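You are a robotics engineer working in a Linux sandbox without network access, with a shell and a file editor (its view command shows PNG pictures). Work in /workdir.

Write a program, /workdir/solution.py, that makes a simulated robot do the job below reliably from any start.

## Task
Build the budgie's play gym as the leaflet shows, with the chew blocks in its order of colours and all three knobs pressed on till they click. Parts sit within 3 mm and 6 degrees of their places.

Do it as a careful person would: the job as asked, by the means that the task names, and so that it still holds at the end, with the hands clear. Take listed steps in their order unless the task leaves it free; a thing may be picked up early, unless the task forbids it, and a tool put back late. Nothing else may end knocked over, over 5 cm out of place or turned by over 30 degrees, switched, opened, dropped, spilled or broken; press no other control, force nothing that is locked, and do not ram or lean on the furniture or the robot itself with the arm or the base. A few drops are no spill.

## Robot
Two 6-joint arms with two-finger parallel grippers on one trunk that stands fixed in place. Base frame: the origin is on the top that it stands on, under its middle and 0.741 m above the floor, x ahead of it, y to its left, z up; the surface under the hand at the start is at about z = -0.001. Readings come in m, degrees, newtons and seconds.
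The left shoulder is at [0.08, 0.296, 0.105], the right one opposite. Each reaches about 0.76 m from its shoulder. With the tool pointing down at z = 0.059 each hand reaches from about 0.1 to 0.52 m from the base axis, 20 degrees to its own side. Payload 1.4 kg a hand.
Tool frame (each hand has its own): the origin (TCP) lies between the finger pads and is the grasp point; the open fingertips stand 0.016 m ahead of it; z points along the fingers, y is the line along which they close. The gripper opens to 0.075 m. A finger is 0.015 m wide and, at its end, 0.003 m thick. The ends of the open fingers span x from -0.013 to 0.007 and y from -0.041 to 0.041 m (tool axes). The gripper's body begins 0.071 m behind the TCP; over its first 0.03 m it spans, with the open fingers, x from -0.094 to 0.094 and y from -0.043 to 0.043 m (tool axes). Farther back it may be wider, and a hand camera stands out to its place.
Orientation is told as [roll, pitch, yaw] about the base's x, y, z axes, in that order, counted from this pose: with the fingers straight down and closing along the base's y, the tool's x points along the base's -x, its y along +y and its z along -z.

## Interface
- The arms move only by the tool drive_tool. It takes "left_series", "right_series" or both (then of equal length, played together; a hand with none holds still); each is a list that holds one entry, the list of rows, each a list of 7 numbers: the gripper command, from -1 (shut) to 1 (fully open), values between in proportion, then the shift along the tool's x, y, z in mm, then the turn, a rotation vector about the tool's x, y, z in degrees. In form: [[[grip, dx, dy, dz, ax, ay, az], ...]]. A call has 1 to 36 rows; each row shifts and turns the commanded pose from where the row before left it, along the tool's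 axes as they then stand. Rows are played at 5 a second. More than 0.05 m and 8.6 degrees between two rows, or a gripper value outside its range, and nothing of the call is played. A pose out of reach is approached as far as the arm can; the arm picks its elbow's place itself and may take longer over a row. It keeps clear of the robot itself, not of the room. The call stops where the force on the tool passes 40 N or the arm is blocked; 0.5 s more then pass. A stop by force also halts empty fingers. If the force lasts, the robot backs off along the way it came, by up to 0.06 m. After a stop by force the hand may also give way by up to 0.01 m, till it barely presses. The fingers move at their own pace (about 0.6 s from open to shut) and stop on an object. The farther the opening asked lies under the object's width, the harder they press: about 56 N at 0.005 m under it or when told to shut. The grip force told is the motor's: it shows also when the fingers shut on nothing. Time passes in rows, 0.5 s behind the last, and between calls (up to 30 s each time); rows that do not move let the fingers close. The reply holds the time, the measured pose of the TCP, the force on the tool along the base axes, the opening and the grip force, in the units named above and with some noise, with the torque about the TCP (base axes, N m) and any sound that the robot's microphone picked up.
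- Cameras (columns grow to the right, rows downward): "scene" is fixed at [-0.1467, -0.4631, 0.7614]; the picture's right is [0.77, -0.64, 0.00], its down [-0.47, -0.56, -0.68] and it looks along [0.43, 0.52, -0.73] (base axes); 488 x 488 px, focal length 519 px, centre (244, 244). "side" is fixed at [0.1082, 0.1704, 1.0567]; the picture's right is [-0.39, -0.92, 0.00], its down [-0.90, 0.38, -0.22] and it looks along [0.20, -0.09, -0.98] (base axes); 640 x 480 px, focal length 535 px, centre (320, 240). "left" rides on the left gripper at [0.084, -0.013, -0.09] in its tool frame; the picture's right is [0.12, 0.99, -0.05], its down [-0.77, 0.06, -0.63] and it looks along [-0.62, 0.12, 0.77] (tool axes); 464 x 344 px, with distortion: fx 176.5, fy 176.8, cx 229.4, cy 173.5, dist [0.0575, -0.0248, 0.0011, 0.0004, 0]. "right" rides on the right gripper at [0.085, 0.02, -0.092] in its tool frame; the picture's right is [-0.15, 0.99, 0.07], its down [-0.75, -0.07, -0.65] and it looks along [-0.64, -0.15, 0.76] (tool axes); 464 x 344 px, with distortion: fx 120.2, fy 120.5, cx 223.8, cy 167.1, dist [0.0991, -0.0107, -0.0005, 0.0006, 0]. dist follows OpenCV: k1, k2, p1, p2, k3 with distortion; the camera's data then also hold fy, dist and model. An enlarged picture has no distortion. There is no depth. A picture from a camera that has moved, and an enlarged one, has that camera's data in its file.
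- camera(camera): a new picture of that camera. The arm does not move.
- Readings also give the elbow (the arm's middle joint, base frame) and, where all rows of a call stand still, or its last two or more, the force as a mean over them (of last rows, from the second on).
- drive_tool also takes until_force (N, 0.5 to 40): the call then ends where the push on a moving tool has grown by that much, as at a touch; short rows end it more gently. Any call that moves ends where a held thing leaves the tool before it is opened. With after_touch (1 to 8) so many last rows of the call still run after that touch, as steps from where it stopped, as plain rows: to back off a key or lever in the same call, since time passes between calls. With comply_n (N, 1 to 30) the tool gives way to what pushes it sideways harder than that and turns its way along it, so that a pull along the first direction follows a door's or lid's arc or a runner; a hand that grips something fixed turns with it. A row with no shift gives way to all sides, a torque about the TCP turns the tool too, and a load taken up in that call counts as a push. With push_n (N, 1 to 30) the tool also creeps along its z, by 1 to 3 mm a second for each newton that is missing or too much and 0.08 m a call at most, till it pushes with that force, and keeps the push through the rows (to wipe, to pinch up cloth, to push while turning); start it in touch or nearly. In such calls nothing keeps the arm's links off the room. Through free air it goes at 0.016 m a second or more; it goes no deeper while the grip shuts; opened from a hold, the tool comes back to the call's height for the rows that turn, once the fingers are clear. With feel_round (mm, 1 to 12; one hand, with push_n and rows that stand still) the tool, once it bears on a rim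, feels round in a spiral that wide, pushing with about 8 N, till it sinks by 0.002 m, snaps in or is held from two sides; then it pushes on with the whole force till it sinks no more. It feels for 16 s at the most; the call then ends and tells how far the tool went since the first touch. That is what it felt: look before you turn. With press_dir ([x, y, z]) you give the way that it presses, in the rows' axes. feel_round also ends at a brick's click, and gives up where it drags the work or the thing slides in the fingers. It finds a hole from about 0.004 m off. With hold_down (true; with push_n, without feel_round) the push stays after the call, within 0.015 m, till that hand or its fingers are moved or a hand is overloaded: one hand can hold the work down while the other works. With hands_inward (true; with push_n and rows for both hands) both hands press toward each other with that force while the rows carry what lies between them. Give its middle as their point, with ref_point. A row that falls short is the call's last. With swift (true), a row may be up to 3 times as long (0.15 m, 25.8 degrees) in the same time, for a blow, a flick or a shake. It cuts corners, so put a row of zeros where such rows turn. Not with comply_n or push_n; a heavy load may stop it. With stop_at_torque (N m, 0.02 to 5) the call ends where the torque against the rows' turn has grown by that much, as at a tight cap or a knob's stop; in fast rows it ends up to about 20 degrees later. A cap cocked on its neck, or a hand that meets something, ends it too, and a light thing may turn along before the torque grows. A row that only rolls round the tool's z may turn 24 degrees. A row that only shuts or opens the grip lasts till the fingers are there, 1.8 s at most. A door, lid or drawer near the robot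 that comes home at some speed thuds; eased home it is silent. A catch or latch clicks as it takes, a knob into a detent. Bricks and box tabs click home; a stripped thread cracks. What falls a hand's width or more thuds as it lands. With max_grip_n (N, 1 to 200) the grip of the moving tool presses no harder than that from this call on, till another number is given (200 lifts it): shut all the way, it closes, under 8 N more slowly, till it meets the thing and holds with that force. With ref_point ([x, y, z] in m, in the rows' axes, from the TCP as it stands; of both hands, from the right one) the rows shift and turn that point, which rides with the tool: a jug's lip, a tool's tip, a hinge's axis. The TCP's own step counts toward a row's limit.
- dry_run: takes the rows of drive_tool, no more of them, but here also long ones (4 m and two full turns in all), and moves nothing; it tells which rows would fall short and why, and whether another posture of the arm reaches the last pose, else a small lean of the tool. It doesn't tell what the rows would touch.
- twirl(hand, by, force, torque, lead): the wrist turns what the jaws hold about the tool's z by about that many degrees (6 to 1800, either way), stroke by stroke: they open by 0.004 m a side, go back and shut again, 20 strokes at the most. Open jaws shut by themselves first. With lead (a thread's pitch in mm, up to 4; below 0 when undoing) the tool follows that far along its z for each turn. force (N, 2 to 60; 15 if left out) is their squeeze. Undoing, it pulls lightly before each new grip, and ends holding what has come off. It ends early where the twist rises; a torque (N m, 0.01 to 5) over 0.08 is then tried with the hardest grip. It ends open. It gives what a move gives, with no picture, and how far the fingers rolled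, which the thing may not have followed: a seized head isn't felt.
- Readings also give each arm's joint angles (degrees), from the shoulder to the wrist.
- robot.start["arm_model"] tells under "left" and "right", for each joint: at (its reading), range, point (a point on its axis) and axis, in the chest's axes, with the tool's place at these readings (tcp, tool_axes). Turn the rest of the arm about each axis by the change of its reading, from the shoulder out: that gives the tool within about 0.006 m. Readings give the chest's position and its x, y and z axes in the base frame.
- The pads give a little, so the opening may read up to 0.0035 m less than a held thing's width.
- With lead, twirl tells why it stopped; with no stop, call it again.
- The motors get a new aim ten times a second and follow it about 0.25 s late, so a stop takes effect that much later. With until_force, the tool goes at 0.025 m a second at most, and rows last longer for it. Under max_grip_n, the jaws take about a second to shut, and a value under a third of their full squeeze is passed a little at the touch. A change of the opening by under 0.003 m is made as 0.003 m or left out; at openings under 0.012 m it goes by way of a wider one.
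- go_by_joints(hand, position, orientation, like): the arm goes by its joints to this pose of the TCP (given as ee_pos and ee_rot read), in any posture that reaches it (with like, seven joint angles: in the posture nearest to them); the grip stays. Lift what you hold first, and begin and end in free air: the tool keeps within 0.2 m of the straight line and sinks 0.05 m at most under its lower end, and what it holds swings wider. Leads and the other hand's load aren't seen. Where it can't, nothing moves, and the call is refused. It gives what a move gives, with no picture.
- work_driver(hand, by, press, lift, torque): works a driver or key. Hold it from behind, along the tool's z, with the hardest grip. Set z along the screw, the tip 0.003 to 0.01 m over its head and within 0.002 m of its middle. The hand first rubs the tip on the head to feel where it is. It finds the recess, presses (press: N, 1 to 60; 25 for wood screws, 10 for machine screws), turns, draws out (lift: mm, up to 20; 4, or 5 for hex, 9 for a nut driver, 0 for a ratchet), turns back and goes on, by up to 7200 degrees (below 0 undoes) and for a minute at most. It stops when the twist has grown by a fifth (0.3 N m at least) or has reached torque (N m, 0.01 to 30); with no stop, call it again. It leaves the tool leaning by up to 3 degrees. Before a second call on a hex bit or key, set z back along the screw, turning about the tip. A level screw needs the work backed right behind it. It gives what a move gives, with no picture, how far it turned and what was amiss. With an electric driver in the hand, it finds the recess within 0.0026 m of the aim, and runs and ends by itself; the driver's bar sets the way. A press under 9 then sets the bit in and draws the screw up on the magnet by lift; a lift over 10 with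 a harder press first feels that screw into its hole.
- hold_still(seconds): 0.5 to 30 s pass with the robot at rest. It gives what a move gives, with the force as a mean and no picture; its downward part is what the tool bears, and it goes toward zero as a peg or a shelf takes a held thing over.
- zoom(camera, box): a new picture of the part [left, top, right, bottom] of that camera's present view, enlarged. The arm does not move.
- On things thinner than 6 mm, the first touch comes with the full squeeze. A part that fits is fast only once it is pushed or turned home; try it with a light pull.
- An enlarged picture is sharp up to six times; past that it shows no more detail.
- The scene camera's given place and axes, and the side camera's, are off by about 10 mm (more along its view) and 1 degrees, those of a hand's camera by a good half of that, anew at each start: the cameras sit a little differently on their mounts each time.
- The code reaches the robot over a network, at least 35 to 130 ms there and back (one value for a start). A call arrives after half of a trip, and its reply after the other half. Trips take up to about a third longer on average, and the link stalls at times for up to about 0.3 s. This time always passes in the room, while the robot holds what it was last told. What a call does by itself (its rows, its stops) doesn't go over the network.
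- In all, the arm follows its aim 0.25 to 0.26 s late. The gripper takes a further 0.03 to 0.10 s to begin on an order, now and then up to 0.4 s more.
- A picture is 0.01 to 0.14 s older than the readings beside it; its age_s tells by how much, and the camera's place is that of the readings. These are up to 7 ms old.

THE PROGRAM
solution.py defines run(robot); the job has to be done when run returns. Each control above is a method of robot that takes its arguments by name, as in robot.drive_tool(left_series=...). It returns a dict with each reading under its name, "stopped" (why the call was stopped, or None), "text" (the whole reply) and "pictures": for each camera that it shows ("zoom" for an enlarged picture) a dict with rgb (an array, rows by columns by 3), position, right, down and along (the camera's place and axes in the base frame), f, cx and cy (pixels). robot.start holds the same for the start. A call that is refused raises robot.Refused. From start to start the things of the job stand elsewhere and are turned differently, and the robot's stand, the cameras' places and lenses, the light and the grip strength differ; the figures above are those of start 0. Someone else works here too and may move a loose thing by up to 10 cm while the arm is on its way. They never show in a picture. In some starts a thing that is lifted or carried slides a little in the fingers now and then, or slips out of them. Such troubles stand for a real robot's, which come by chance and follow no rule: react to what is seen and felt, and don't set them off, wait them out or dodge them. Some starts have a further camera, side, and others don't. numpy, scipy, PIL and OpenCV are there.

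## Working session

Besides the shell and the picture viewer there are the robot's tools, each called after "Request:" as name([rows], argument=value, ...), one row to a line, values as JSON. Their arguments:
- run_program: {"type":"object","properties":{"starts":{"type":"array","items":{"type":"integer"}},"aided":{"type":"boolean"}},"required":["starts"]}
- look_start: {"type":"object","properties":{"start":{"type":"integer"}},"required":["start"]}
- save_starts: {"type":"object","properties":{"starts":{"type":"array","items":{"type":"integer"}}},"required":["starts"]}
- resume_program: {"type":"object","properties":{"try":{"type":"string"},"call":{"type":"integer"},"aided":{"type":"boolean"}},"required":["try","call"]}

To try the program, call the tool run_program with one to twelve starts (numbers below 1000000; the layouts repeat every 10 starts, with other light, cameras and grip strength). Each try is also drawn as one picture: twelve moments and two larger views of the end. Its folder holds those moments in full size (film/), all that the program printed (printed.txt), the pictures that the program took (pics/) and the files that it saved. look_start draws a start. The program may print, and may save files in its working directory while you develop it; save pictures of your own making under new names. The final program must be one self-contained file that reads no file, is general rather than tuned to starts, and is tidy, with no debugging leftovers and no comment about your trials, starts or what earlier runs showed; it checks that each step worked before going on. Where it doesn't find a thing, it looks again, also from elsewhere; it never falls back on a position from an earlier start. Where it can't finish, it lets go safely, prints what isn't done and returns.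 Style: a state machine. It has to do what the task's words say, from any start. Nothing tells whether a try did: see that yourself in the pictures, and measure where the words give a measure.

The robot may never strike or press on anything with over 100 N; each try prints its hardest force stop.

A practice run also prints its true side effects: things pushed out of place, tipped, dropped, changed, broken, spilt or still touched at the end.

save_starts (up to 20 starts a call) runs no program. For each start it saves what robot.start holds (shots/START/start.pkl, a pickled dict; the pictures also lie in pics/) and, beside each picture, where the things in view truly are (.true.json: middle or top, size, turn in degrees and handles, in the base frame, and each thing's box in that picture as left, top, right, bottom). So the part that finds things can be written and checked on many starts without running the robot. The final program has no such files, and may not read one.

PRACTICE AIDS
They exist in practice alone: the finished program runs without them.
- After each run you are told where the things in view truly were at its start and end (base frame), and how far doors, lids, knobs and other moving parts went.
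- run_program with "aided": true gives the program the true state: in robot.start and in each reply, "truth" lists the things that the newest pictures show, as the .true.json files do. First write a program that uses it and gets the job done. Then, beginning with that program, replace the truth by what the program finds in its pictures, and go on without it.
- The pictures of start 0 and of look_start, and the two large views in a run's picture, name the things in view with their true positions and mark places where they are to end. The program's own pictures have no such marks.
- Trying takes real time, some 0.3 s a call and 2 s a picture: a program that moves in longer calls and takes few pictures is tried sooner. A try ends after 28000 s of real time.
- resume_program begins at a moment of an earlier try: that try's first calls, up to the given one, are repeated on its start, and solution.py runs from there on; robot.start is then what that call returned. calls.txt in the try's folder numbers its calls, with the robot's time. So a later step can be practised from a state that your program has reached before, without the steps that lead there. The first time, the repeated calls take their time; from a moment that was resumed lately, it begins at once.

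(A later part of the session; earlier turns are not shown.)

```bash
cd /workdir && cat src/a_geom.py src/b_shapes.py
```

```text
import itertools
from contextlib import suppress
from dataclasses import dataclass, field
from enum import Enum, auto

import cv2
import numpy as np
from scipy.optimize import least_squares
from scipy.spatial import ConvexHull
from scipy.spatial.transform import Rotation

MM = 1e-3
DEG = np.pi / 180
X, Y, Z = np.eye(3)
HANDS = ("left", "right")


# ---------------------------------------------------------------- poses

def norm(v):
    return np.linalg.norm(v, axis=-1)


def unit(v):
    v = np.asarray(v, float)
    return v / np.maximum(norm(v), 1e-12)[..., None]


def pose(shift=(0, 0, 0), turn=(0, 0, 0)):
    """4 x 4 pose from a position and a rotation vector."""
    T = np.eye(4)
    T[:3, :3] = cv2.Rodrigues(np.array(turn, float))[0]
    T[:3, 3] = shift
    return T


def nudges(twists):
    """Poses from an array of (shift, rotation vector) rows."""
    T = np.tile(np.eye(4), (len(twists), 1, 1))
    T[:, :3, :3] = Rotation.from_rotvec(twists[:, 3:]).as_matrix()
    T[:, :3, 3] = twists[:, :3]
    return T


def spin(axis, angle):
    return pose(turn=np.asarray(axis) * angle)


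def turns(axis, count):
    """Evenly spaced turns about an axis."""
    return nudges(np.outer(np.arange(count) * 2 * np.pi / count, np.r_[0, 0, 0, axis]))


def products(firsts, seconds):
    return (np.asarray(firsts)[:, None] @ seconds).reshape(-1, 4, 4)


def inverse(T):
    return np.linalg.inv(T)


def apply(T, points):
    """Points moved by one pose, or by each of a stack of poses."""
    shift = T[:3, 3] if T.ndim == 2 else T[..., None, :3, 3]
    return np.asarray(points) @ T[..., :3, :3].swapaxes(-1, -2) + shift


def rotvec(T):
    return Rotation.from_matrix(T[..., :3, :3]).as_rotvec()


def twist(T):
    return np.concatenate([T[..., :3, 3], rotvec(T)], -1)


def between(start, end, shares):
    """Poses on the straight way from one pose to another."""
    return start @ nudges(np.outer(shares, twist(inverse(start) @ end)))


def frame_from(origin, y, z):
    T = pose(origin)
    T[:3, :3] = np.c_[np.cross(y, z), y, z]
    return T


def adjoint(T):
    """Carries a small motion, told in the frame T, over to the frame that T is told in."""
    A = np.zeros((6, 6))
    A[:3, :3] = A[3:, 3:] = T[:3, :3]
    A[:3, 3:] = np.cross(T[:3, 3], T[:3, :3].T).T
    return A


def spread(shift_mm, turn_deg):
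    """Six standard deviations of a pose; each argument is one number or three."""
    return np.r_[np.ones(3) * shift_mm * MM, np.ones(3) * turn_deg * DEG]


def leeway(shift_mm, turn_deg, about=np.eye(4)):
    """How a frame may be off: a spread along the axes of `about`, as a matrix in the frame's own axes."""
    return adjoint(about) * spread(shift_mm, turn_deg)


def shifted(T, shift):
    return pose(shift) @ T


def levelled(T, z):
    return pose((*T[:2, 3], z), np.arctan2(T[1, 0], T[0, 0]) * Z)


def offset(T, goal, point=np.zeros(3)):
    """How a pose is off its goal, along the base axes: the shift of one of its points, and the turn."""
    return np.r_[apply(T, point) - apply(goal, point), rotvec(T @ inverse(goal))]


def wrap(angle):
    return (angle + np.pi) % (2 * np.pi) - np.pi


# ---------------------------------------------------------------- arm kinematics

ARM_BASE = {"left": np.array([0.06, 0.3, 0.105]), "right": np.array([0.06, -0.3, 0.105])}
SHOULDER, UPPER_ARM, FOREARM, FOREARM_BEND, WRIST = 0.02, 0.264, 0.25224, -0.24017, 0.074
TCP_FROM_WRIST = np.array([0.044, 0.0, 0.1663])
JOINT_LOW = np.array([-140, -88, 20, -88, -88, -118]) * DEG
JOINT_HIGH = np.array([140, 118, 175, 88, 88, 118]) * DEG
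STIFFNESS = np.array([80, 80, 80, 10, 10, 10])
LINK_MASSES = (1.2, 0.9, 0.45, 0.4, 0.65)


def axis_turns(axis, angles):
    """Rotation matrices about a coordinate axis, one for each angle."""
    i, j = (axis + 1) % 3, (axis + 2) % 3
    R = np.zeros(np.shape(angles) + (3, 3))
    R[..., axis, axis] = 1
    R[..., i, i] = R[..., j, j] = np.cos(angles)
    R[..., j, i] = np.sin(angles)
    R[..., i, j] = -np.sin(angles)
    return R


def arm_chain(hand, q):
    """Tool pose, joint points and joint axes for joint angles of shape (..., 6)."""
    q = np.asarray(q, float)
    heading = axis_turns(2, q[..., 0])
    outward, across, up = heading[..., 0], heading[..., 1], heading[..., 2]
    lean = np.cumsum(q[..., 1:4], axis=-1)
    points = [ARM_BASE[hand] + 0 * up, ARM_BASE[hand] + SHOULDER * outward]
    for k, (length, bend) in enumerate(((UPPER_ARM, 0), (FOREARM, FOREARM_BEND), (WRIST, 0))):
        angle = lean[..., k, None] + bend
        points.append(points[-1] + length * (np.sin(angle) * outward + np.cos(angle) * up))
    pitched = heading @ axis_turns(1, lean[..., 2])
    T = np.zeros(q.shape[:-1] + (4, 4))
    T[..., :3, :3] = pitched @ axis_turns(0, q[..., 4]) @ axis_turns(2, q[..., 5])
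    T[..., :3, 3] = points[-1] + T[..., :3, :3] @ TCP_FROM_WRIST
    T[..., 3, 3] = 1
    axes = [up, across, across, across, pitched[..., 0], T[..., :3, 2]]
    return T, np.stack(points + points[-1:], -2), np.stack(axes, -2)


def tool_pose(hand, q):
    return arm_chain(hand, q)[0]


def joints_for(hand, T):
    """Elbow-up joint angles for tool poses of shape (..., 4, 4), whether in range or not."""
    R = T[..., :3, :3]
    wrist = T[..., :3, 3] - R @ TCP_FROM_WRIST - ARM_BASE[hand]
    heading = np.arctan2(wrist[..., 1], wrist[..., 0])
    M = axis_turns(2, -heading) @ R
    pitch = np.arctan2(-M[..., 0, 2], -M[..., 2, 2]) + np.pi
    out = np.hypot(wrist[..., 0], wrist[..., 1]) - SHOULDER - WRIST * np.sin(pitch)
    up = wrist[..., 2] - WRIST * np.cos(pitch)
    cosine = (out ** 2 + up ** 2 - UPPER_ARM ** 2 - FOREARM ** 2) / (2 * UPPER_ARM * FOREARM)
    bend = np.arccos(np.clip(cosine, -1, 1))
    shoulder = np.arctan2(out, up) - np.arctan2(FOREARM * np.sin(bend), UPPER_ARM + FOREARM * np.cos(bend))
    elbow = bend - FOREARM_BEND
    return np.stack([heading, shoulder, elbow, wrap(pitch - shoulder - elbow),
                     -np.arcsin(np.clip(M[..., 1, 2], -1, 1)), np.arctan2(M[..., 1, 0], M[..., 1, 1])], -1)


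def joint_room(q):
    """How far the tightest joint is from the end of its range; negative if beyond."""
    return np.minimum(q - JOINT_LOW, JOINT_HIGH - q).min(-1)


def joint_torques(points, axes, where, force):
    """The torque that a force at a point on the hand puts on each joint."""
    return (axes * np.cross(where[..., None, :] - points, force)).sum(-1)


def leaning_on(hand, q, point, force):
    """The change of the commanded joints that makes a resting hand press with a force at a point."""
    _, points, axes = arm_chain(hand, q)
    return joint_torques(points, axes, point, force) / STIFFNESS


def jacobian(hand, q, point):
    """How a point on the hand shifts and turns (rows) as each joint turns (columns)."""
    _, points, axes = arm_chain(hand, q)
    return np.c_[np.cross(axes, point - points), axes].T


def weight_torques(hand, q):
    T, points, axes = arm_chain(hand, q)
    middles = [points[..., k:k + 2, :].mean(-2) for k in range(1, 5)] + [(T @ [-0.03, 0, -0.08, 1])[..., :3]]
    return sum(joint_torques(points, axes, middle, -9.81 * mass * Z) * (np.arange(6) <= link + 1)
               for link, (middle, mass) in enumerate(zip(middles, LINK_MASSES)))


# ---------------------------------------------------------------- shapes
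# A piece is (edges, clouds). An edge holds its two ends and the normals of the faces beside it and
# serves to find the outline in a picture; the convex hulls of the clouds fill the piece's volume.

def corners(xs, ys, zs):
    return np.array(list(itertools.product(xs, ys, zs)), float)


def hull_piece(points):
    hull = ConvexHull(points)
    edges = []
    for i, (face, beside) in enumerate(zip(hull.simplices, hull.neighbors)):
        for k, j in enumerate(beside):
            mine, other = hull.equations[i, :3], hull.equations[j, :3]
            if i < j and mine @ other < 0.9999:
                edges.append([*hull.points[np.delete(face, k)], mine, other])
    return np.array(edges), [hull.points]


def box_piece(xs, ys, zs, rounding=0.0):
    sharp = corners(xs, ys, zs)
    return hull_piece(sharp + np.sign(sharp.mean(0) - sharp) * rounding)[0], [sharp]


def revolved(profile, angles):
    r, z = np.asarray(profile, float).T[..., None]
    return np.stack([r * np.cos(angles), r * np.sin(angles), z + 0 * angles], -1)


def turned_piece(profile, runs=()):
    """A profile of (radius, height), with the air on its right, turned about z; runs index its convex stretches."""
    profile = np.array(profile, float)
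    way = unit(np.diff(profile, axis=0))
    angles = np.linspace(0, 2 * np.pi, 48, endpoint=False)
    points = revolved(profile, angles)
    normals = revolved(way[:, ::-1] * [1, -1], angles + angles[1] / 2)
    lengthwise = np.stack([points[:-1], points[1:], normals, np.roll(normals, 1, 1)], 2)[np.abs(way[:, 1]) > 0.01]
    around = np.stack([points[1:-1], np.roll(points[1:-1], -1, 1), normals[:-1], normals[1:]], 2)
    convex = way[:-1, 0] * way[1:, 1] > way[:-1, 1] * way[1:, 0]
    outside = way[np.abs(way[:, 1]) > 0.01, 1] > 0
    edges = np.vstack([lengthwise[outside].reshape(-1, 4, 3), around[convex].reshape(-1, 4, 3)])
    return edges, [revolved(profile[first:last + 1], angles[::3]).reshape(-1, 3) for first, last in runs]


def hole_rim(x, y, z, radius, bevel):
    return moved(turned_piece([(radius + 5, 0), (radius + 1.2 * bevel, 0), (radius, -bevel), (radius, -5)]), pose((x, y, z)))


def slot_rim(x, y, z, length, width, bevel):
    edges = []
    for along, across, a, b in ((X, Y, length / 2, width / 2), (Y, X, width / 2, length / 2)):
        for wall in (across, -across):
            for out, down, face in ((1.2 * bevel, 0, Z), (0, bevel, -wall)):
                middle = np.array([x, y, z - down]) + (b + out) * wall
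                edges.append([middle - a * along, middle + a * along, face, unit(1.2 * Z - wall)])
    return np.array(edges), []


def rod_piece(start, end, radius):
    length = norm(np.subtract(end, start))
    way = np.subtract(end, start) / length
    lean = unit(np.cross(Z, way)) * np.arccos(np.clip(way[2], -1, 1)) if way[2] > -0.9999 else np.pi * X
    return moved(turned_piece([(radius, 0), (radius, length)], [(0, 1)]), pose(start, lean))


def loft_pieces(stations):
    """Frusta between rectangles, each given as (z, x from, x to, y from, y to)."""
    rings = [corners((x0, x1), (y0, y1), (z,)) for z, x0, x1, y0, y1 in stations]
    pieces = [hull_piece(np.vstack(pair)) for pair in zip(rings, rings[1:])]
    return [(edges[(edges[:, 0, 2] != edges[:, 1, 2]) | (edges[:, 0, 2] == stations[0][0])], clouds) for edges, clouds in pieces]


def moved(piece, T):
    edges, clouds = piece
    edges = edges @ T[:3, :3].T
    edges[:, :2] += T[:3, 3]
    return edges, [apply(T, cloud) for cloud in clouds]


class Shape:
    """Pieces drawn in millimetres, joined and scaled to metres."""

    def __init__(self, pieces, scale=1.0):
        edges = np.vstack([piece[0] for piece in pieces])
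        cuts = np.ceil(norm(edges[:, 1] - edges[:, 0]) / 8).astype(int)
        index = np.concatenate([np.arange(n) for n in cuts])[:, None]
        edges = np.repeat(edges, cuts, 0)
        self.run = (edges[:, 1] - edges[:, 0]) / np.repeat(cuts, cuts)[:, None] * scale * MM
        self.start = edges[:, 0] * scale * MM + index * self.run
        self.faces = edges[:, 2:]
        self.crease = (edges[:, 2] * edges[:, 3]).sum(1) < 0.75
        hulls = [ConvexHull(cloud * scale * MM) for piece in pieces for cloud in piece[1]]
        self.solids = [np.unique(hull.equations.round(6), axis=0) for hull in hulls]
        self.points = np.vstack([hull.points[hull.vertices] for hull in hulls])
        self.low, self.high = self.points.min(0), self.points.max(0)
        self.middle = (self.low + self.high) / 2
        self.radius = norm(self.points - self.middle).max()
        self.box = corners(*zip(self.low, self.high))
        self.skin = self.start[np.unique(np.rint(self.start / (9 * MM)), axis=0, return_index=True)[1]]

    def distance(self, points):
        """How far points, in the shape's own frame, are outside it at least."""
        flat = points.reshape(-1, 3).T
        return np.min([(planes[:, :3] @ flat + planes[:, 3:]).max(0) for planes in self.solids], 0).reshape(points.shape[:-1])

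    def hides(self, eye, points, margin):
        """Whether the shape, grown by the margin, lies between the eye and each point."""
        hidden = np.zeros(len(points), bool)
        for planes in self.solids:
            gap = planes[:, :3] @ eye + planes[:, 3] - margin
            rate = (points - eye) @ planes[:, :3].T + 1e-12
            crossing = -gap / rate
            hidden |= np.where(rate < 0, crossing, 0).max(1, initial=0) < np.where(rate > 0, crossing, 1).min(1, initial=1)
        return hidden


# ---------------------------------------------------------------- the kit, in millimetres at its nominal size

BOARD_TOP, POST_FOOT = 30, 10
POST_HOLES, CHEW_HOLE, CUP_HOLE, SLOTS = ((-115, 58), (25, 58)), (100, 45), (92, -43), ((-55, -4), (-55, -64))
RACK_TOP = 24
RACK_HOLES, RACK_SLOTS = ((-60, -55, 6), (0, -55, 6), (60, -55, 6)), ((0, 0, 12), (0, 50, 12))
NOTCHES, NOTCH_DEPTH = ((-36, 36), (0, 60), (36, 84)), 11
HOOK_HEIGHT, HOOK_SEAT, HOOK_RADIUS, WIRE_RADIUS, WIRE_SPAN = 86, 87, 9.4, 1.4, 39
PAGE = pose((0, 0, 3), Y * 30 * DEG) @ frame_from((0, 0, 0), Z, -X)


def board_pieces():
    return ([box_piece((-140, 140), (-85, 85), (3, BOARD_TOP)), hole_rim(*CUP_HOLE, BOARD_TOP, 22.35, 0.8)]
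            + [hole_rim(*hole, BOARD_TOP, 9.25, 0.8) for hole in (*POST_HOLES, CHEW_HOLE)]
            + [slot_rim(*slot, BOARD_TOP, 108.8, 10.6, 0.8) for slot in SLOTS])


def rack_pieces():
    return ([box_piece((-85, 85), (-80, 75), (0, RACK_TOP), 0.3)] + [hole_rim(*hole[:2], RACK_TOP, 10.9, 0.3) for hole in RACK_HOLES]
            + [slot_rim(*slot[:2], RACK_TOP, 112, 13.5, 0.3) for slot in RACK_SLOTS])


def plan_pieces():
    """The leaflet's picture of the board from above."""
    return [moved(box_piece((64, 177.5), (11, 79.5), (-0.1, 0)), PAGE)]


def leaflet_pieces():
    """The sheet with the lines that frame its pictures, and its stand."""
    lines = [((-201.5, v), (201.5, v)) for v in (7.3, 94, 182, 269.5)]
    lines += [((u, 7.3), (u, 269.5)) for u in (-201.5, -121.5, 40.5, 201.5)] + [((u, 94), (u, 269.5)) for u in (-40.5, 121.5)]
    printed = np.array([[(*a, 0), (*b, 0), Z, 0.5 * Z] for a, b in lines], float), []
    stand = np.zeros((0, 4, 3)), [np.array([(x, y, z) for x, z in ((8, 0), (170, 0), (125, 200)) for y in (-140, 140)], float)]
    return [moved(piece, PAGE) for piece in (box_piece((-210, 210), (0, 300), (-2, 0)), printed)] + plan_pieces() + [stand]


def ball_pieces():
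    """A tennis ball in its tray."""
    ball = turned_piece([(33 * np.sin(a), 35 - 33 * np.cos(a)) for a in np.linspace(0, np.pi, 13)], [(1, 11)])
    return [ball, (np.zeros((0, 4, 3)), rod_piece((0, 0, 0), (0, 0, 20), 70)[1])]


def side_pieces():
    rim, clouds, thick = [(-53.8, 0)], [], (-4.9, 4.9)
    for x, top in NOTCHES:
        left, right, floor = max(x - 18, -53.8), min(x + 18, 53.8), top - NOTCH_DEPTH
        notch = [(4.85, floor), (4.85, top - 0.9), (5.85, top)]
        rim += [(left, top), *((x - u, z) for u, z in notch[::-1]), *((x + u, z) for u, z in notch), (right, top)]
        clouds += [corners(xs, thick, (0, z)) for xs, z in (((left, 53.8), floor), ((left, x - 4.85), top), ((x + 4.85, 53.8), top))]
    points = np.array([(x, 0, z) for x, z in rim + [(53.8, 0)]], float)
    normals = unit(np.cross(np.roll(points, -1, 0) - points, Y))
    edges = []
    for i, (here, there) in enumerate(zip(points, np.roll(points, -1, 0))):
        edges += [[here + y * Y, there + y * Y, normals[i], np.sign(y) * Y] for y in thick]
        if np.cross(normals[i - 1], normals[i])[1] > 0:
            edges.append([here + thick[0] * Y, here + thick[1] * Y, normals[i - 1], normals[i]])
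    return [(np.array(edges), clouds)]


def rung_pieces():
    upper = [(7, 21.5), (4.5, 24), (4.5, 41.1), (3.6, 42), (0, 42)]
    return [turned_piece([(r, -z) for r, z in upper[::-1]] + upper, [(1, 3), (3, 6), (6, 8)])]


def post_pieces(length, shoulder):
    return [turned_piece([(0, 0), (7.8, 0), (9, 1.2), (9, shoulder), (5, shoulder), (5, length - 1.2), (3.8, length), (0, length)],
                         [(1, 3), (4, 6)])]


def pierced_pieces(x, width, height):
    rim = hole_rim(x, 0, height / 2, 5.4, 0.75)
    return [box_piece((x - width / 2, x + width / 2), (-width / 2, width / 2), (-height / 2, height / 2), 0.25),
            rim, moved(rim, spin(X, np.pi))]


def beam_pieces():
    return pierced_pieces(70, 24, 12) + pierced_pieces(-70, 24, 12) + [rod_piece((-58, 0, 0), (58, 0, 0), 6)]


def cup_pieces():
    return [turned_piece([(0, 0), (20.7, 0), (22, 1.3), (22, 34), (18.7, 34), (18.7, 3)], [(1, 3)])]


def knob_pieces(radius, height):
    dome = [(radius, 0.77 * height), (0.81 * radius, 0.93 * height), (0.4 * radius, height), (0, height)]
    return [turned_piece([(0, 0), (radius - 0.3, 0), (radius, 0.3)] + dome, [(1, 5)]), moved(hole_rim(0, 0, 0, 5.2, 0.8), spin(X, np.pi))]


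def swing_pieces():
    bar = turned_piece([(0, -45), (6, -45), (7, -44), (7, 44), (6, 45), (0, 45)], [(1, 4)])
    hook = [(HOOK_RADIUS * np.cos(a), HOOK_HEIGHT + HOOK_RADIUS * np.sin(a)) for a in np.linspace(0, np.pi, 5)]
    path = [(0, 7), (0, 43), (HOOK_RADIUS, 63), *hook, (-HOOK_RADIUS, HOOK_HEIGHT - 5)]
    return [moved(bar, spin(Y, np.pi / 2))] + [
        rod_piece((x, *a), (x, *b), WIRE_RADIUS) for x in (-WIRE_SPAN, WIRE_SPAN) for a, b in zip(path, path[1:])]


# ---------------------------------------------------------------- the robot's own shapes, in millimetres

FINGER = np.array([(16, -5, 7, -0.15, 3), (-10.9, -28.6, 7, 0.75, 7.7), (-28, -45, 7, 1.93, 14.8), (-48, -97, 7, 3.1, 23.2)])
FINGERS = {side: Shape(loft_pieces(FINGER * [1, 1, 1, side, side])) for side in (1, -1)}
SLIDES = {side: Shape([box_piece((-97, 8), sorted((3 * side, 28 * side)), (-75, -48))]) for side in (1, -1)}
PALM = Shape([box_piece((-97, 8), (-43, 43), (-82, -58)), rod_piece((-44, 0, -200), (-44, 0, -82), 33)])
CAMERA = Shape([box_piece((-14, 14), (-14, 14), (-28, -2))])
LIMBS = [Shape([box_piece((-38, 38), (-38, 38), (-35, length + 35))]) for length in (264, 252, 74)]
WRIST_MOTOR = Shape([rod_piece((0, 0, 0), (0, 0, 85), 32)])
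ARM_FOOT = Shape([box_piece((-45, 45), (-115, 115), (-115, -98)), rod_piece((0, 0, -105), (0, 0, 45), 55)])
POLE = Shape([turned_piece([(53, -10), (45, 55), (33, 70), (33, 105), (0, 105)], [(0, 3)]), rod_piece((0, 0, 100), (-250, 0, 850), 18)])


def hand_balls():
    """Balls that fill the gripper, as rows of x, y, z, radius and the share of the opening that adds to y."""
    balls = [(x, y, -70, 14, 0) for x in (-4, -30, -58, -85) for y in (-30, 0, 30)]
    balls += [(-44, 0, -105, 34, 0), (-44, 0, -135, 34, 0), (-86, 0, -96, 17, 0)] + [(x, 0, x / 5 - 120, 10, 0) for x in (0, 20, 40, 60)]
    for side in (1, -1):
        balls += [(x, 15 * side, -58, 14, side / 2) for x in (-5, -31, -58, -85)]
        for z in (14.3, 9, 3, -4, -12, -21, -32, -44):
            back, front, inner, outer = (np.interp(-z, -FINGER[:, 0], FINGER[:, k]) for k in range(1, 5))
            r = (outer - inner) / 2
            xs = np.linspace(back + 1.3 * r, front - r, 1 + int((front - back) / max(5.5, 2.6 * r)))
            balls += [(x, side * (inner + r), z, r, side / 2) for x in xs]
    return np.array(balls) * [MM, MM, MM, MM, 1]


HAND_BALLS = hand_balls()
```

```bash
cd /workdir && cat src/c_vision.py
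```

```text
# ---------------------------------------------------------------- seeing: models fitted to the edges in pictures

COLOURS = {  # hue from, to; saturation from, to
    "wood": (20, 48, 0.30, 0.72), "rack": (5, 38, 0.28, 0.75), "orange": (12, 34, 0.64, 1), "yellow": (36, 62, 0.58, 1),
    "green": (95, 155, 0.38, 1), "blue": (200, 236, 0.36, 1), "purple": (248, 305, 0.28, 1), "pink": (315, 365, 0.28, 0.60),
    "red": (342, 374, 0.62, 1), "lime": (56, 88, 0.6, 1), "white": (-180, 540, 0, 0.33)}
TONES = (np.arange(256, dtype=np.float32) / 255) ** 1.7
SLANTS = 8
CHANCE = np.random.default_rng(0)


class Frame:
    """Something with a pose in the base frame that a fit may correct."""

    def __init__(self, T):
        self.T = T


class Body(Frame):
    def __init__(self, name, shape, T=None, colour=None, margin=0.0):
        super().__init__(T)
        self.name, self.shape, self.colour, self.margin = name, shape, colour, margin

    @property
    def middle(self):
        return apply(self.T, self.shape.middle)

    @property
    def box(self):
        return apply(self.T, self.shape.box)


def hidden_by(bodies, eye, points, extra=0.0):
    """Which of the points the bodies, grown by so much extra, hide from the eye."""
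    hidden = np.zeros(len(points), bool)
    rays = points - eye
    for body in bodies:
        nearest = np.clip(rays @ (body.middle - eye) / (rays * rays).sum(1), 0, 1)
        near = ~hidden & (norm(eye + nearest[:, None] * rays - body.middle) < body.shape.radius + body.margin + extra)
        if near.any():
            local = inverse(body.T)
            hidden[near] = body.shape.hides(apply(local, eye), apply(local, points[near]), body.margin + extra)
    return hidden


class View:
    """A picture without distortion, taken by a camera that sits at `mount` on `frame`."""

    def __init__(self, picture, frame, mount=np.eye(4), blockers=()):
        self.rgb, self.f = picture["rgb"], picture["f"]
        self.centre = np.array([picture["cx"], picture["cy"]]) - 0.5
        self.size = np.array(self.rgb.shape[1::-1])
        self.frame, self.mount, self.blockers = frame, mount, list(blockers)
        self.tone = cv2.GaussianBlur(TONES[self.rgb], (0, 0), 0.7)
        self.hsv = cv2.cvtColor(cv2.GaussianBlur(self.rgb / np.float32(255), (0, 0), 0.9), cv2.COLOR_RGB2HSV)
        self.masks, self.gaps = {}, {}

    @property
    def T(self):
        return self.frame.T @ self.mount

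    def pixels(self, seen):
        """Pixels of points given in the camera's frame."""
        return seen[..., :2] / np.maximum(seen[..., 2:], 1e-4) * self.f + self.centre

    def project(self, points):
        return self.pixels(apply(inverse(self.T), points))

    def inside(self, pixels, border=3):
        return ((pixels >= border) & (pixels <= self.size - 1 - border)).all(-1)

    def rays(self, pixels):
        flat = (np.asarray(pixels, float) - self.centre) / self.f
        return np.concatenate([flat, np.ones_like(flat[..., :1])], -1) @ self.T[:3, :3].T

    def on_level(self, pixels, z):
        """Where the rays through the pixels come down to a height."""
        rays, eye = self.rays(pixels), self.T[:3, 3]
        return eye + rays * (z - eye[2]) / np.minimum(rays[..., 2:], -1e-3)

    def mask(self, colour):
        if colour not in self.masks:
            first, last, pale, deep = COLOURS[colour]
            hue, saturation, value = cv2.split(self.hsv)
            mask = ((hue - first) % 360 <= last - first) & (saturation >= pale) & (saturation <= deep) & (value > 0.07)
            if colour == "white":
                grey = value * (1 - saturation)
                mask &= (grey > min(1.3 * np.median(grey), 0.6)) & ((saturation < 0.15) | (np.abs(hue - 124) > 46))
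            self.masks[colour] = mask.astype(np.uint8)
        return self.masks[colour]

    def edge_gaps(self, colour):
        """For each slant of an edge, every pixel's distance to the next such edge that borders on the colour."""
        if colour not in self.gaps:
            contrast = 0.5 * np.log(self.tone + 0.04)
            gx, gy = cv2.Sobel(contrast, -1, 1, 0), cv2.Sobel(contrast, -1, 0, 1)
            edges = cv2.Canny((gx * 125).astype(np.int16), (gy * 125).astype(np.int16), 18, 40, L2gradient=True) > 0
            if colour:
                edges &= cv2.dilate(self.mask(colour), np.ones((5, 5), np.uint8)) > 0
            slant = np.arctan2(2 * (gx * gy).sum(2), (gx * gx - gy * gy).sum(2)) / (2 * np.pi) * SLANTS
            self.gaps[colour] = np.stack([np.minimum(cv2.distanceTransform(
                (~(edges & (np.abs((slant - k + SLANTS / 2) % SLANTS - SLANTS / 2) < 0.95))).astype(np.uint8),
                cv2.DIST_L2, 3), 250).astype(np.uint8) for k in range(SLANTS)])
        return self.gaps[colour]


def sample(image, pixels):
    return cv2.remap(image, pixels.astype(np.float32), None, cv2.INTER_LINEAR, borderMode=cv2.BORDER_REPLICATE)


@dataclass
class Outline:
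    """Points on the edges that a body shows in a view."""
    points: np.ndarray
    pixels: np.ndarray
    normals: np.ndarray
    depth: np.ndarray
    rim: np.ndarray
    shown: float  # the share of the whole outline that nothing else hides


def outline(view, body, others=(), count=250):
    shape, to_camera = body.shape, inverse(view.T) @ body.T
    facing = np.einsum("ekj,ej->ek", shape.faces, inverse(to_camera)[:3, 3] - shape.start) > 0
    rim = facing[:, 0] != facing[:, 1]
    edges = np.flatnonzero(rim | (facing[:, 0] & shape.crease))
    start = view.pixels(apply(to_camera, shape.start[edges]))
    run = view.pixels(apply(to_camera, shape.start[edges] + shape.run[edges])) - start
    ends = np.r_[0, np.cumsum(norm(run) * (view.inside(start, -20) & view.inside(start + run, -20)))]
    marks = np.arange(1, ends[-1], max(ends[-1] / count, 2))
    k = np.searchsorted(ends, marks) - 1
    points = shape.start[edges[k]] + ((marks - ends[k]) / np.diff(ends)[k])[:, None] * shape.run[edges[k]]
    seen = apply(to_camera, points)
    pixels, normals = view.pixels(seen), unit(run[k, ::-1] * [1, -1])
    outward = view.pixels(apply(to_camera, points + 0.1 * MM * shape.faces[edges[k]].sum(1))) - pixels
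    normals *= np.where((outward * normals).sum(1) < 0, -1, 1)[:, None]
    eye, others = view.T[:3, 3], [other for other in (*view.blockers, *others) if other is not body]
    whole = ~hidden_by([body], eye, apply(body.T, points), -1.1 * MM - body.margin)
    keep = whole & view.inside(pixels)
    keep[keep] = ~hidden_by(others, eye, apply(body.T, points[keep]))
    shown = keep.sum() / max(whole.sum(), 1) * view.inside(start, -20).mean()
    return Outline(points[keep], pixels[keep], normals[keep], seen[keep, 2], rim[edges[k]][keep], shown)


def edge_offsets(view, line, colour, reach):
    """For each outline point: the offset along its normal to the likeliest edge, and how clear that edge is."""
    half = int(np.ceil(reach.max())) + 3
    steps = np.arange(-half, half + 0.1, 0.5)
    track = line.pixels[:, None] + steps[:, None] * line.normals[:, None]
    aside = 1.2 * (line.normals[:, ::-1] * [1, -1])[:, None]
    left, middle, right = (sample(view.tone, track + k * aside) for k in (-1, 0, 1))
    across = norm((left + middle + right)[:, 3:] - (left + middle + right)[:, :-3]) / 4.5
    along = norm((right - left)[:, 1:-2] + (right - left)[:, 2:-1]) / 4.8
    steps = steps[2:-3] + 0.25
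    before, peak, after = across[:, :-2], across[:, 1:-1], across[:, 2:]
    level = 2 * (middle[:, 2:-3].mean(2) + 0.04)
    strength = np.maximum((peak - 1.5 * along[:, 1:-1]) / level - 0.012, 0) * (peak >= before) * (peak > after)
    clarity = strength / (strength + 0.04)
    if colour:
        tinted = cv2.dilate(sample(view.mask(colour), track - 2 * line.normals[:, None]), np.ones((1, 5), np.uint8))
        either = cv2.dilate(tinted, np.ones((1, 9), np.uint8), anchor=(0, 0))
        clarity = clarity * (0.3 + 0.7 * np.where(line.rim[:, None], tinted, either)[:, 2:-3])
    best = np.arange(len(peak)), (clarity * np.maximum(1 - (steps / (reach[:, None] + 1)) ** 2, 0) ** 2).argmax(1)
    fine = (before - after)[best] / np.minimum((before - 2 * peak + after)[best], -1e-6) / 4
    return steps[best[1]] + np.clip(fine, -0.25, 0.25), clarity[best] * (best[1] > 0)


@dataclass
class Link:
    """What is known of a frame beforehand: its pose on its parent (the base, if none) and how sure that is."""
    frame: Frame
    leeway: np.ndarray
    parent: Frame = None
    mean: np.ndarray = None

    def __post_init__(self):
        if self.mean is None:
            self.mean = self.relative()

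    def relative(self):
        return inverse(self.parent.T) @ self.frame.T if self.parent else self.frame.T


class Fit:
    """Moves the linked frames till the bodies' outlines lie on the edges in the views."""

    def __init__(self, pairs, links, others=(), stages=(2.0, 1.0, 0.5, 0.2, 0.0)):
        self.pairs, self.links, self.others = pairs, links, others
        self.slots = {link.frame: slice(6 * i, 6 * i + 6) for i, link in enumerate(links)}
        prior = self.priors()[0]
        doubt = np.linalg.inv(prior.T @ prior)
        for stage in stages:
            self.matches = [match for pair in pairs if (match := self.match(*pair, doubt * stage ** 2))]
            for _ in range(3):
                self.step()

    def priors(self):
        J, errors = np.zeros((6 * len(self.links),) * 2), []
        for link in self.links:
            rows, weight = self.slots[link.frame], inverse(link.leeway)
            J[rows, rows] = weight
            if link.parent in self.slots:
                J[rows, self.slots[link.parent]] = -weight @ adjoint(inverse(link.relative()))
            errors.append(weight @ twist(inverse(link.relative()) @ link.mean))
        return J, np.concatenate(errors)

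    def slopes(self, view, body, line):
        """The outline's pixels, and how they move along their normals as each frame moves."""
        to_camera = inverse(view.T) @ body.T
        seen = apply(to_camera, line.points)
        pull = np.c_[line.normals, -(line.normals * seen[:, :2]).sum(1) / seen[:, 2]] * view.f / seen[:, 2:]
        pull = pull @ to_camera[:3, :3]
        own = np.c_[pull, np.cross(line.points, pull)]
        J = np.zeros((len(seen), 6 * len(self.links)))
        if body in self.slots:
            J[:, self.slots[body]] += own
        if view.frame in self.slots:
            J[:, self.slots[view.frame]] -= own @ adjoint(inverse(body.T) @ view.frame.T)
        return view.pixels(seen), J

    def match(self, view, body, doubt):
        line = outline(view, body, self.others)
        if len(line.points) < 8:
            return None
        J = self.slopes(view, body, line)[1]
        noise = np.hypot(0.85 if body.name == "leaflet" else 0.35, 0.15 * MM * view.f / line.depth)
        reach = np.clip(np.sqrt(np.einsum("ij,jk,ik->i", J, doubt, J)) + 3 * noise, 1.5, 22)
        offsets, clarity = edge_offsets(view, line, body.colour, reach)
        return view, body, line, line.pixels + offsets[:, None] * line.normals, clarity, noise, reach

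    def step(self):
        J, errors = self.priors()
        H, g = J.T @ J, J.T @ errors
        self.support = {}
        for view, body, line, found, clarity, noise, reach in self.matches:
            pixels, J = self.slopes(view, body, line)
            errors = ((found - pixels) * line.normals).sum(1)
            weights = clarity / (1 + (errors / (0.5 * reach)) ** 2) ** 2 / noise ** 2 * 0.15
            H, g = H + J.T @ (weights[:, None] * J), g + J.T @ (weights * errors)
            self.support[view, body] = (np.abs(errors) < 0.5 + 2 * noise) & (clarity > 0.2)
        self.covariance = np.linalg.inv(H)
        change = self.covariance @ g
        for frame, rows in self.slots.items():
            frame.T = frame.T @ pose(change[rows][:3], change[rows][3:])

    def hits(self, body):
        """For each point of a body's outline that the views show, whether it lies on an edge."""
        return np.concatenate([[], *(hit for (_, seen), hit in self.support.items() if seen is body)])

    def share(self, body):
        return self.hits(body).sum() / (len(self.hits(body)) + 10)

    def lacks(self, body):
        """Whether the body should show in the views and does not."""
        return len(self.hits(body)) > 60 and self.hits(body).mean() < 0.38

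    def doubt(self, frame, point):
        """The standard deviation of a point of a frame along its worst direction."""
        J, rows = adjoint(pose(-point))[:3], self.slots[frame]
        return np.sqrt(np.linalg.eigvalsh(J @ self.covariance[rows, rows] @ J.T)[-1])


def search(pairs, frame, starts, room, others=(), count=500, depth=np.zeros(3)):
    """Tries many poses of a frame around the starts and leaves it at the best. They spread by the leeway `room`
    and along the base frame's vector `depth`. Unless it is the camera's frame, the bodies move along with it."""

    def move_to(T):
        frame.T = T
        for body, seat in seats.items():
            body.T = T @ seat

    def lines_at(T):
        move_to(T)
        lines = [(view, body, outline(view, body, others, 70)) for view, body in pairs]
        return [entry for entry in lines if len(entry[2].points) >= 8]

    def misfit(poses, lines, blur):
        total, points = np.full(len(poses), 6.0), 10
        for view, body, line in lines:
            to_camera = inverse(view.T) @ poses @ seats[body] if seats else inverse(poses @ view.mount) @ body.T
            pixels = view.pixels(apply(to_camera, line.points))
            if (view, body) not in scatter:
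                scatter[view, body] = np.median(norm(pixels - pixels[0]))
            tolerance = np.clip(blur * scatter[view, body], 2.5, 30)
            slant = np.rint(np.arctan2(line.normals[:, 1], line.normals[:, 0]) / np.pi * SLANTS).astype(int) % SLANTS
            at = np.clip(np.rint(pixels), 0, view.size - 1).astype(int)
            gaps = np.minimum(view.edge_gaps(body.colour)[slant, at[..., 1], at[..., 0]] / tolerance, 1)
            total, points = total + np.where(view.inside(pixels, 0), gaps, 0.8).sum(1), points + len(slant)
        return total / points

    seats = {body: inverse(frame.T) @ body.T for view, body in pairs if view.frame is not frame}
    scatter, free = {}, np.r_[room.any(0), depth.any()]
    tips = [(1.0, T, T, np.zeros(7)) for T in starts]
    for width, keep in ((1.0, 8), (0.35, 5), (0.15, 3), (0.06, 2), (0.025, 1)):
        tried = []
        for _, _, origin, away in tips:
            number = count * max(1, 6 // len(tips)) if width == 1 else 200
            aways = away + np.vstack([np.zeros(7), CHANCE.normal(size=(number, 7)) * free * width])
            poses = origin @ nudges(aways[:, :6] @ room.T)
            poses[:, :3, 3] += aways[:, 6:] * depth
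            costs = misfit(poses, lines_at(poses[0]), 0.35 * width) + 0.004 * (aways ** 2).sum(1)
            tried += [(costs[i], poses[i], origin, aways[i]) for i in np.argsort(costs)[:max(1, keep // len(tips))]]
        tips = sorted(tried, key=lambda tip: tip[0])[:keep]
    move_to(tips[0][1])


def camera_pose(picture):
    T = pose(picture["position"])
    T[:3, :3] = Rotation.from_matrix(np.c_[picture["right"], picture["down"], picture["along"]]).as_matrix()
    return T
```

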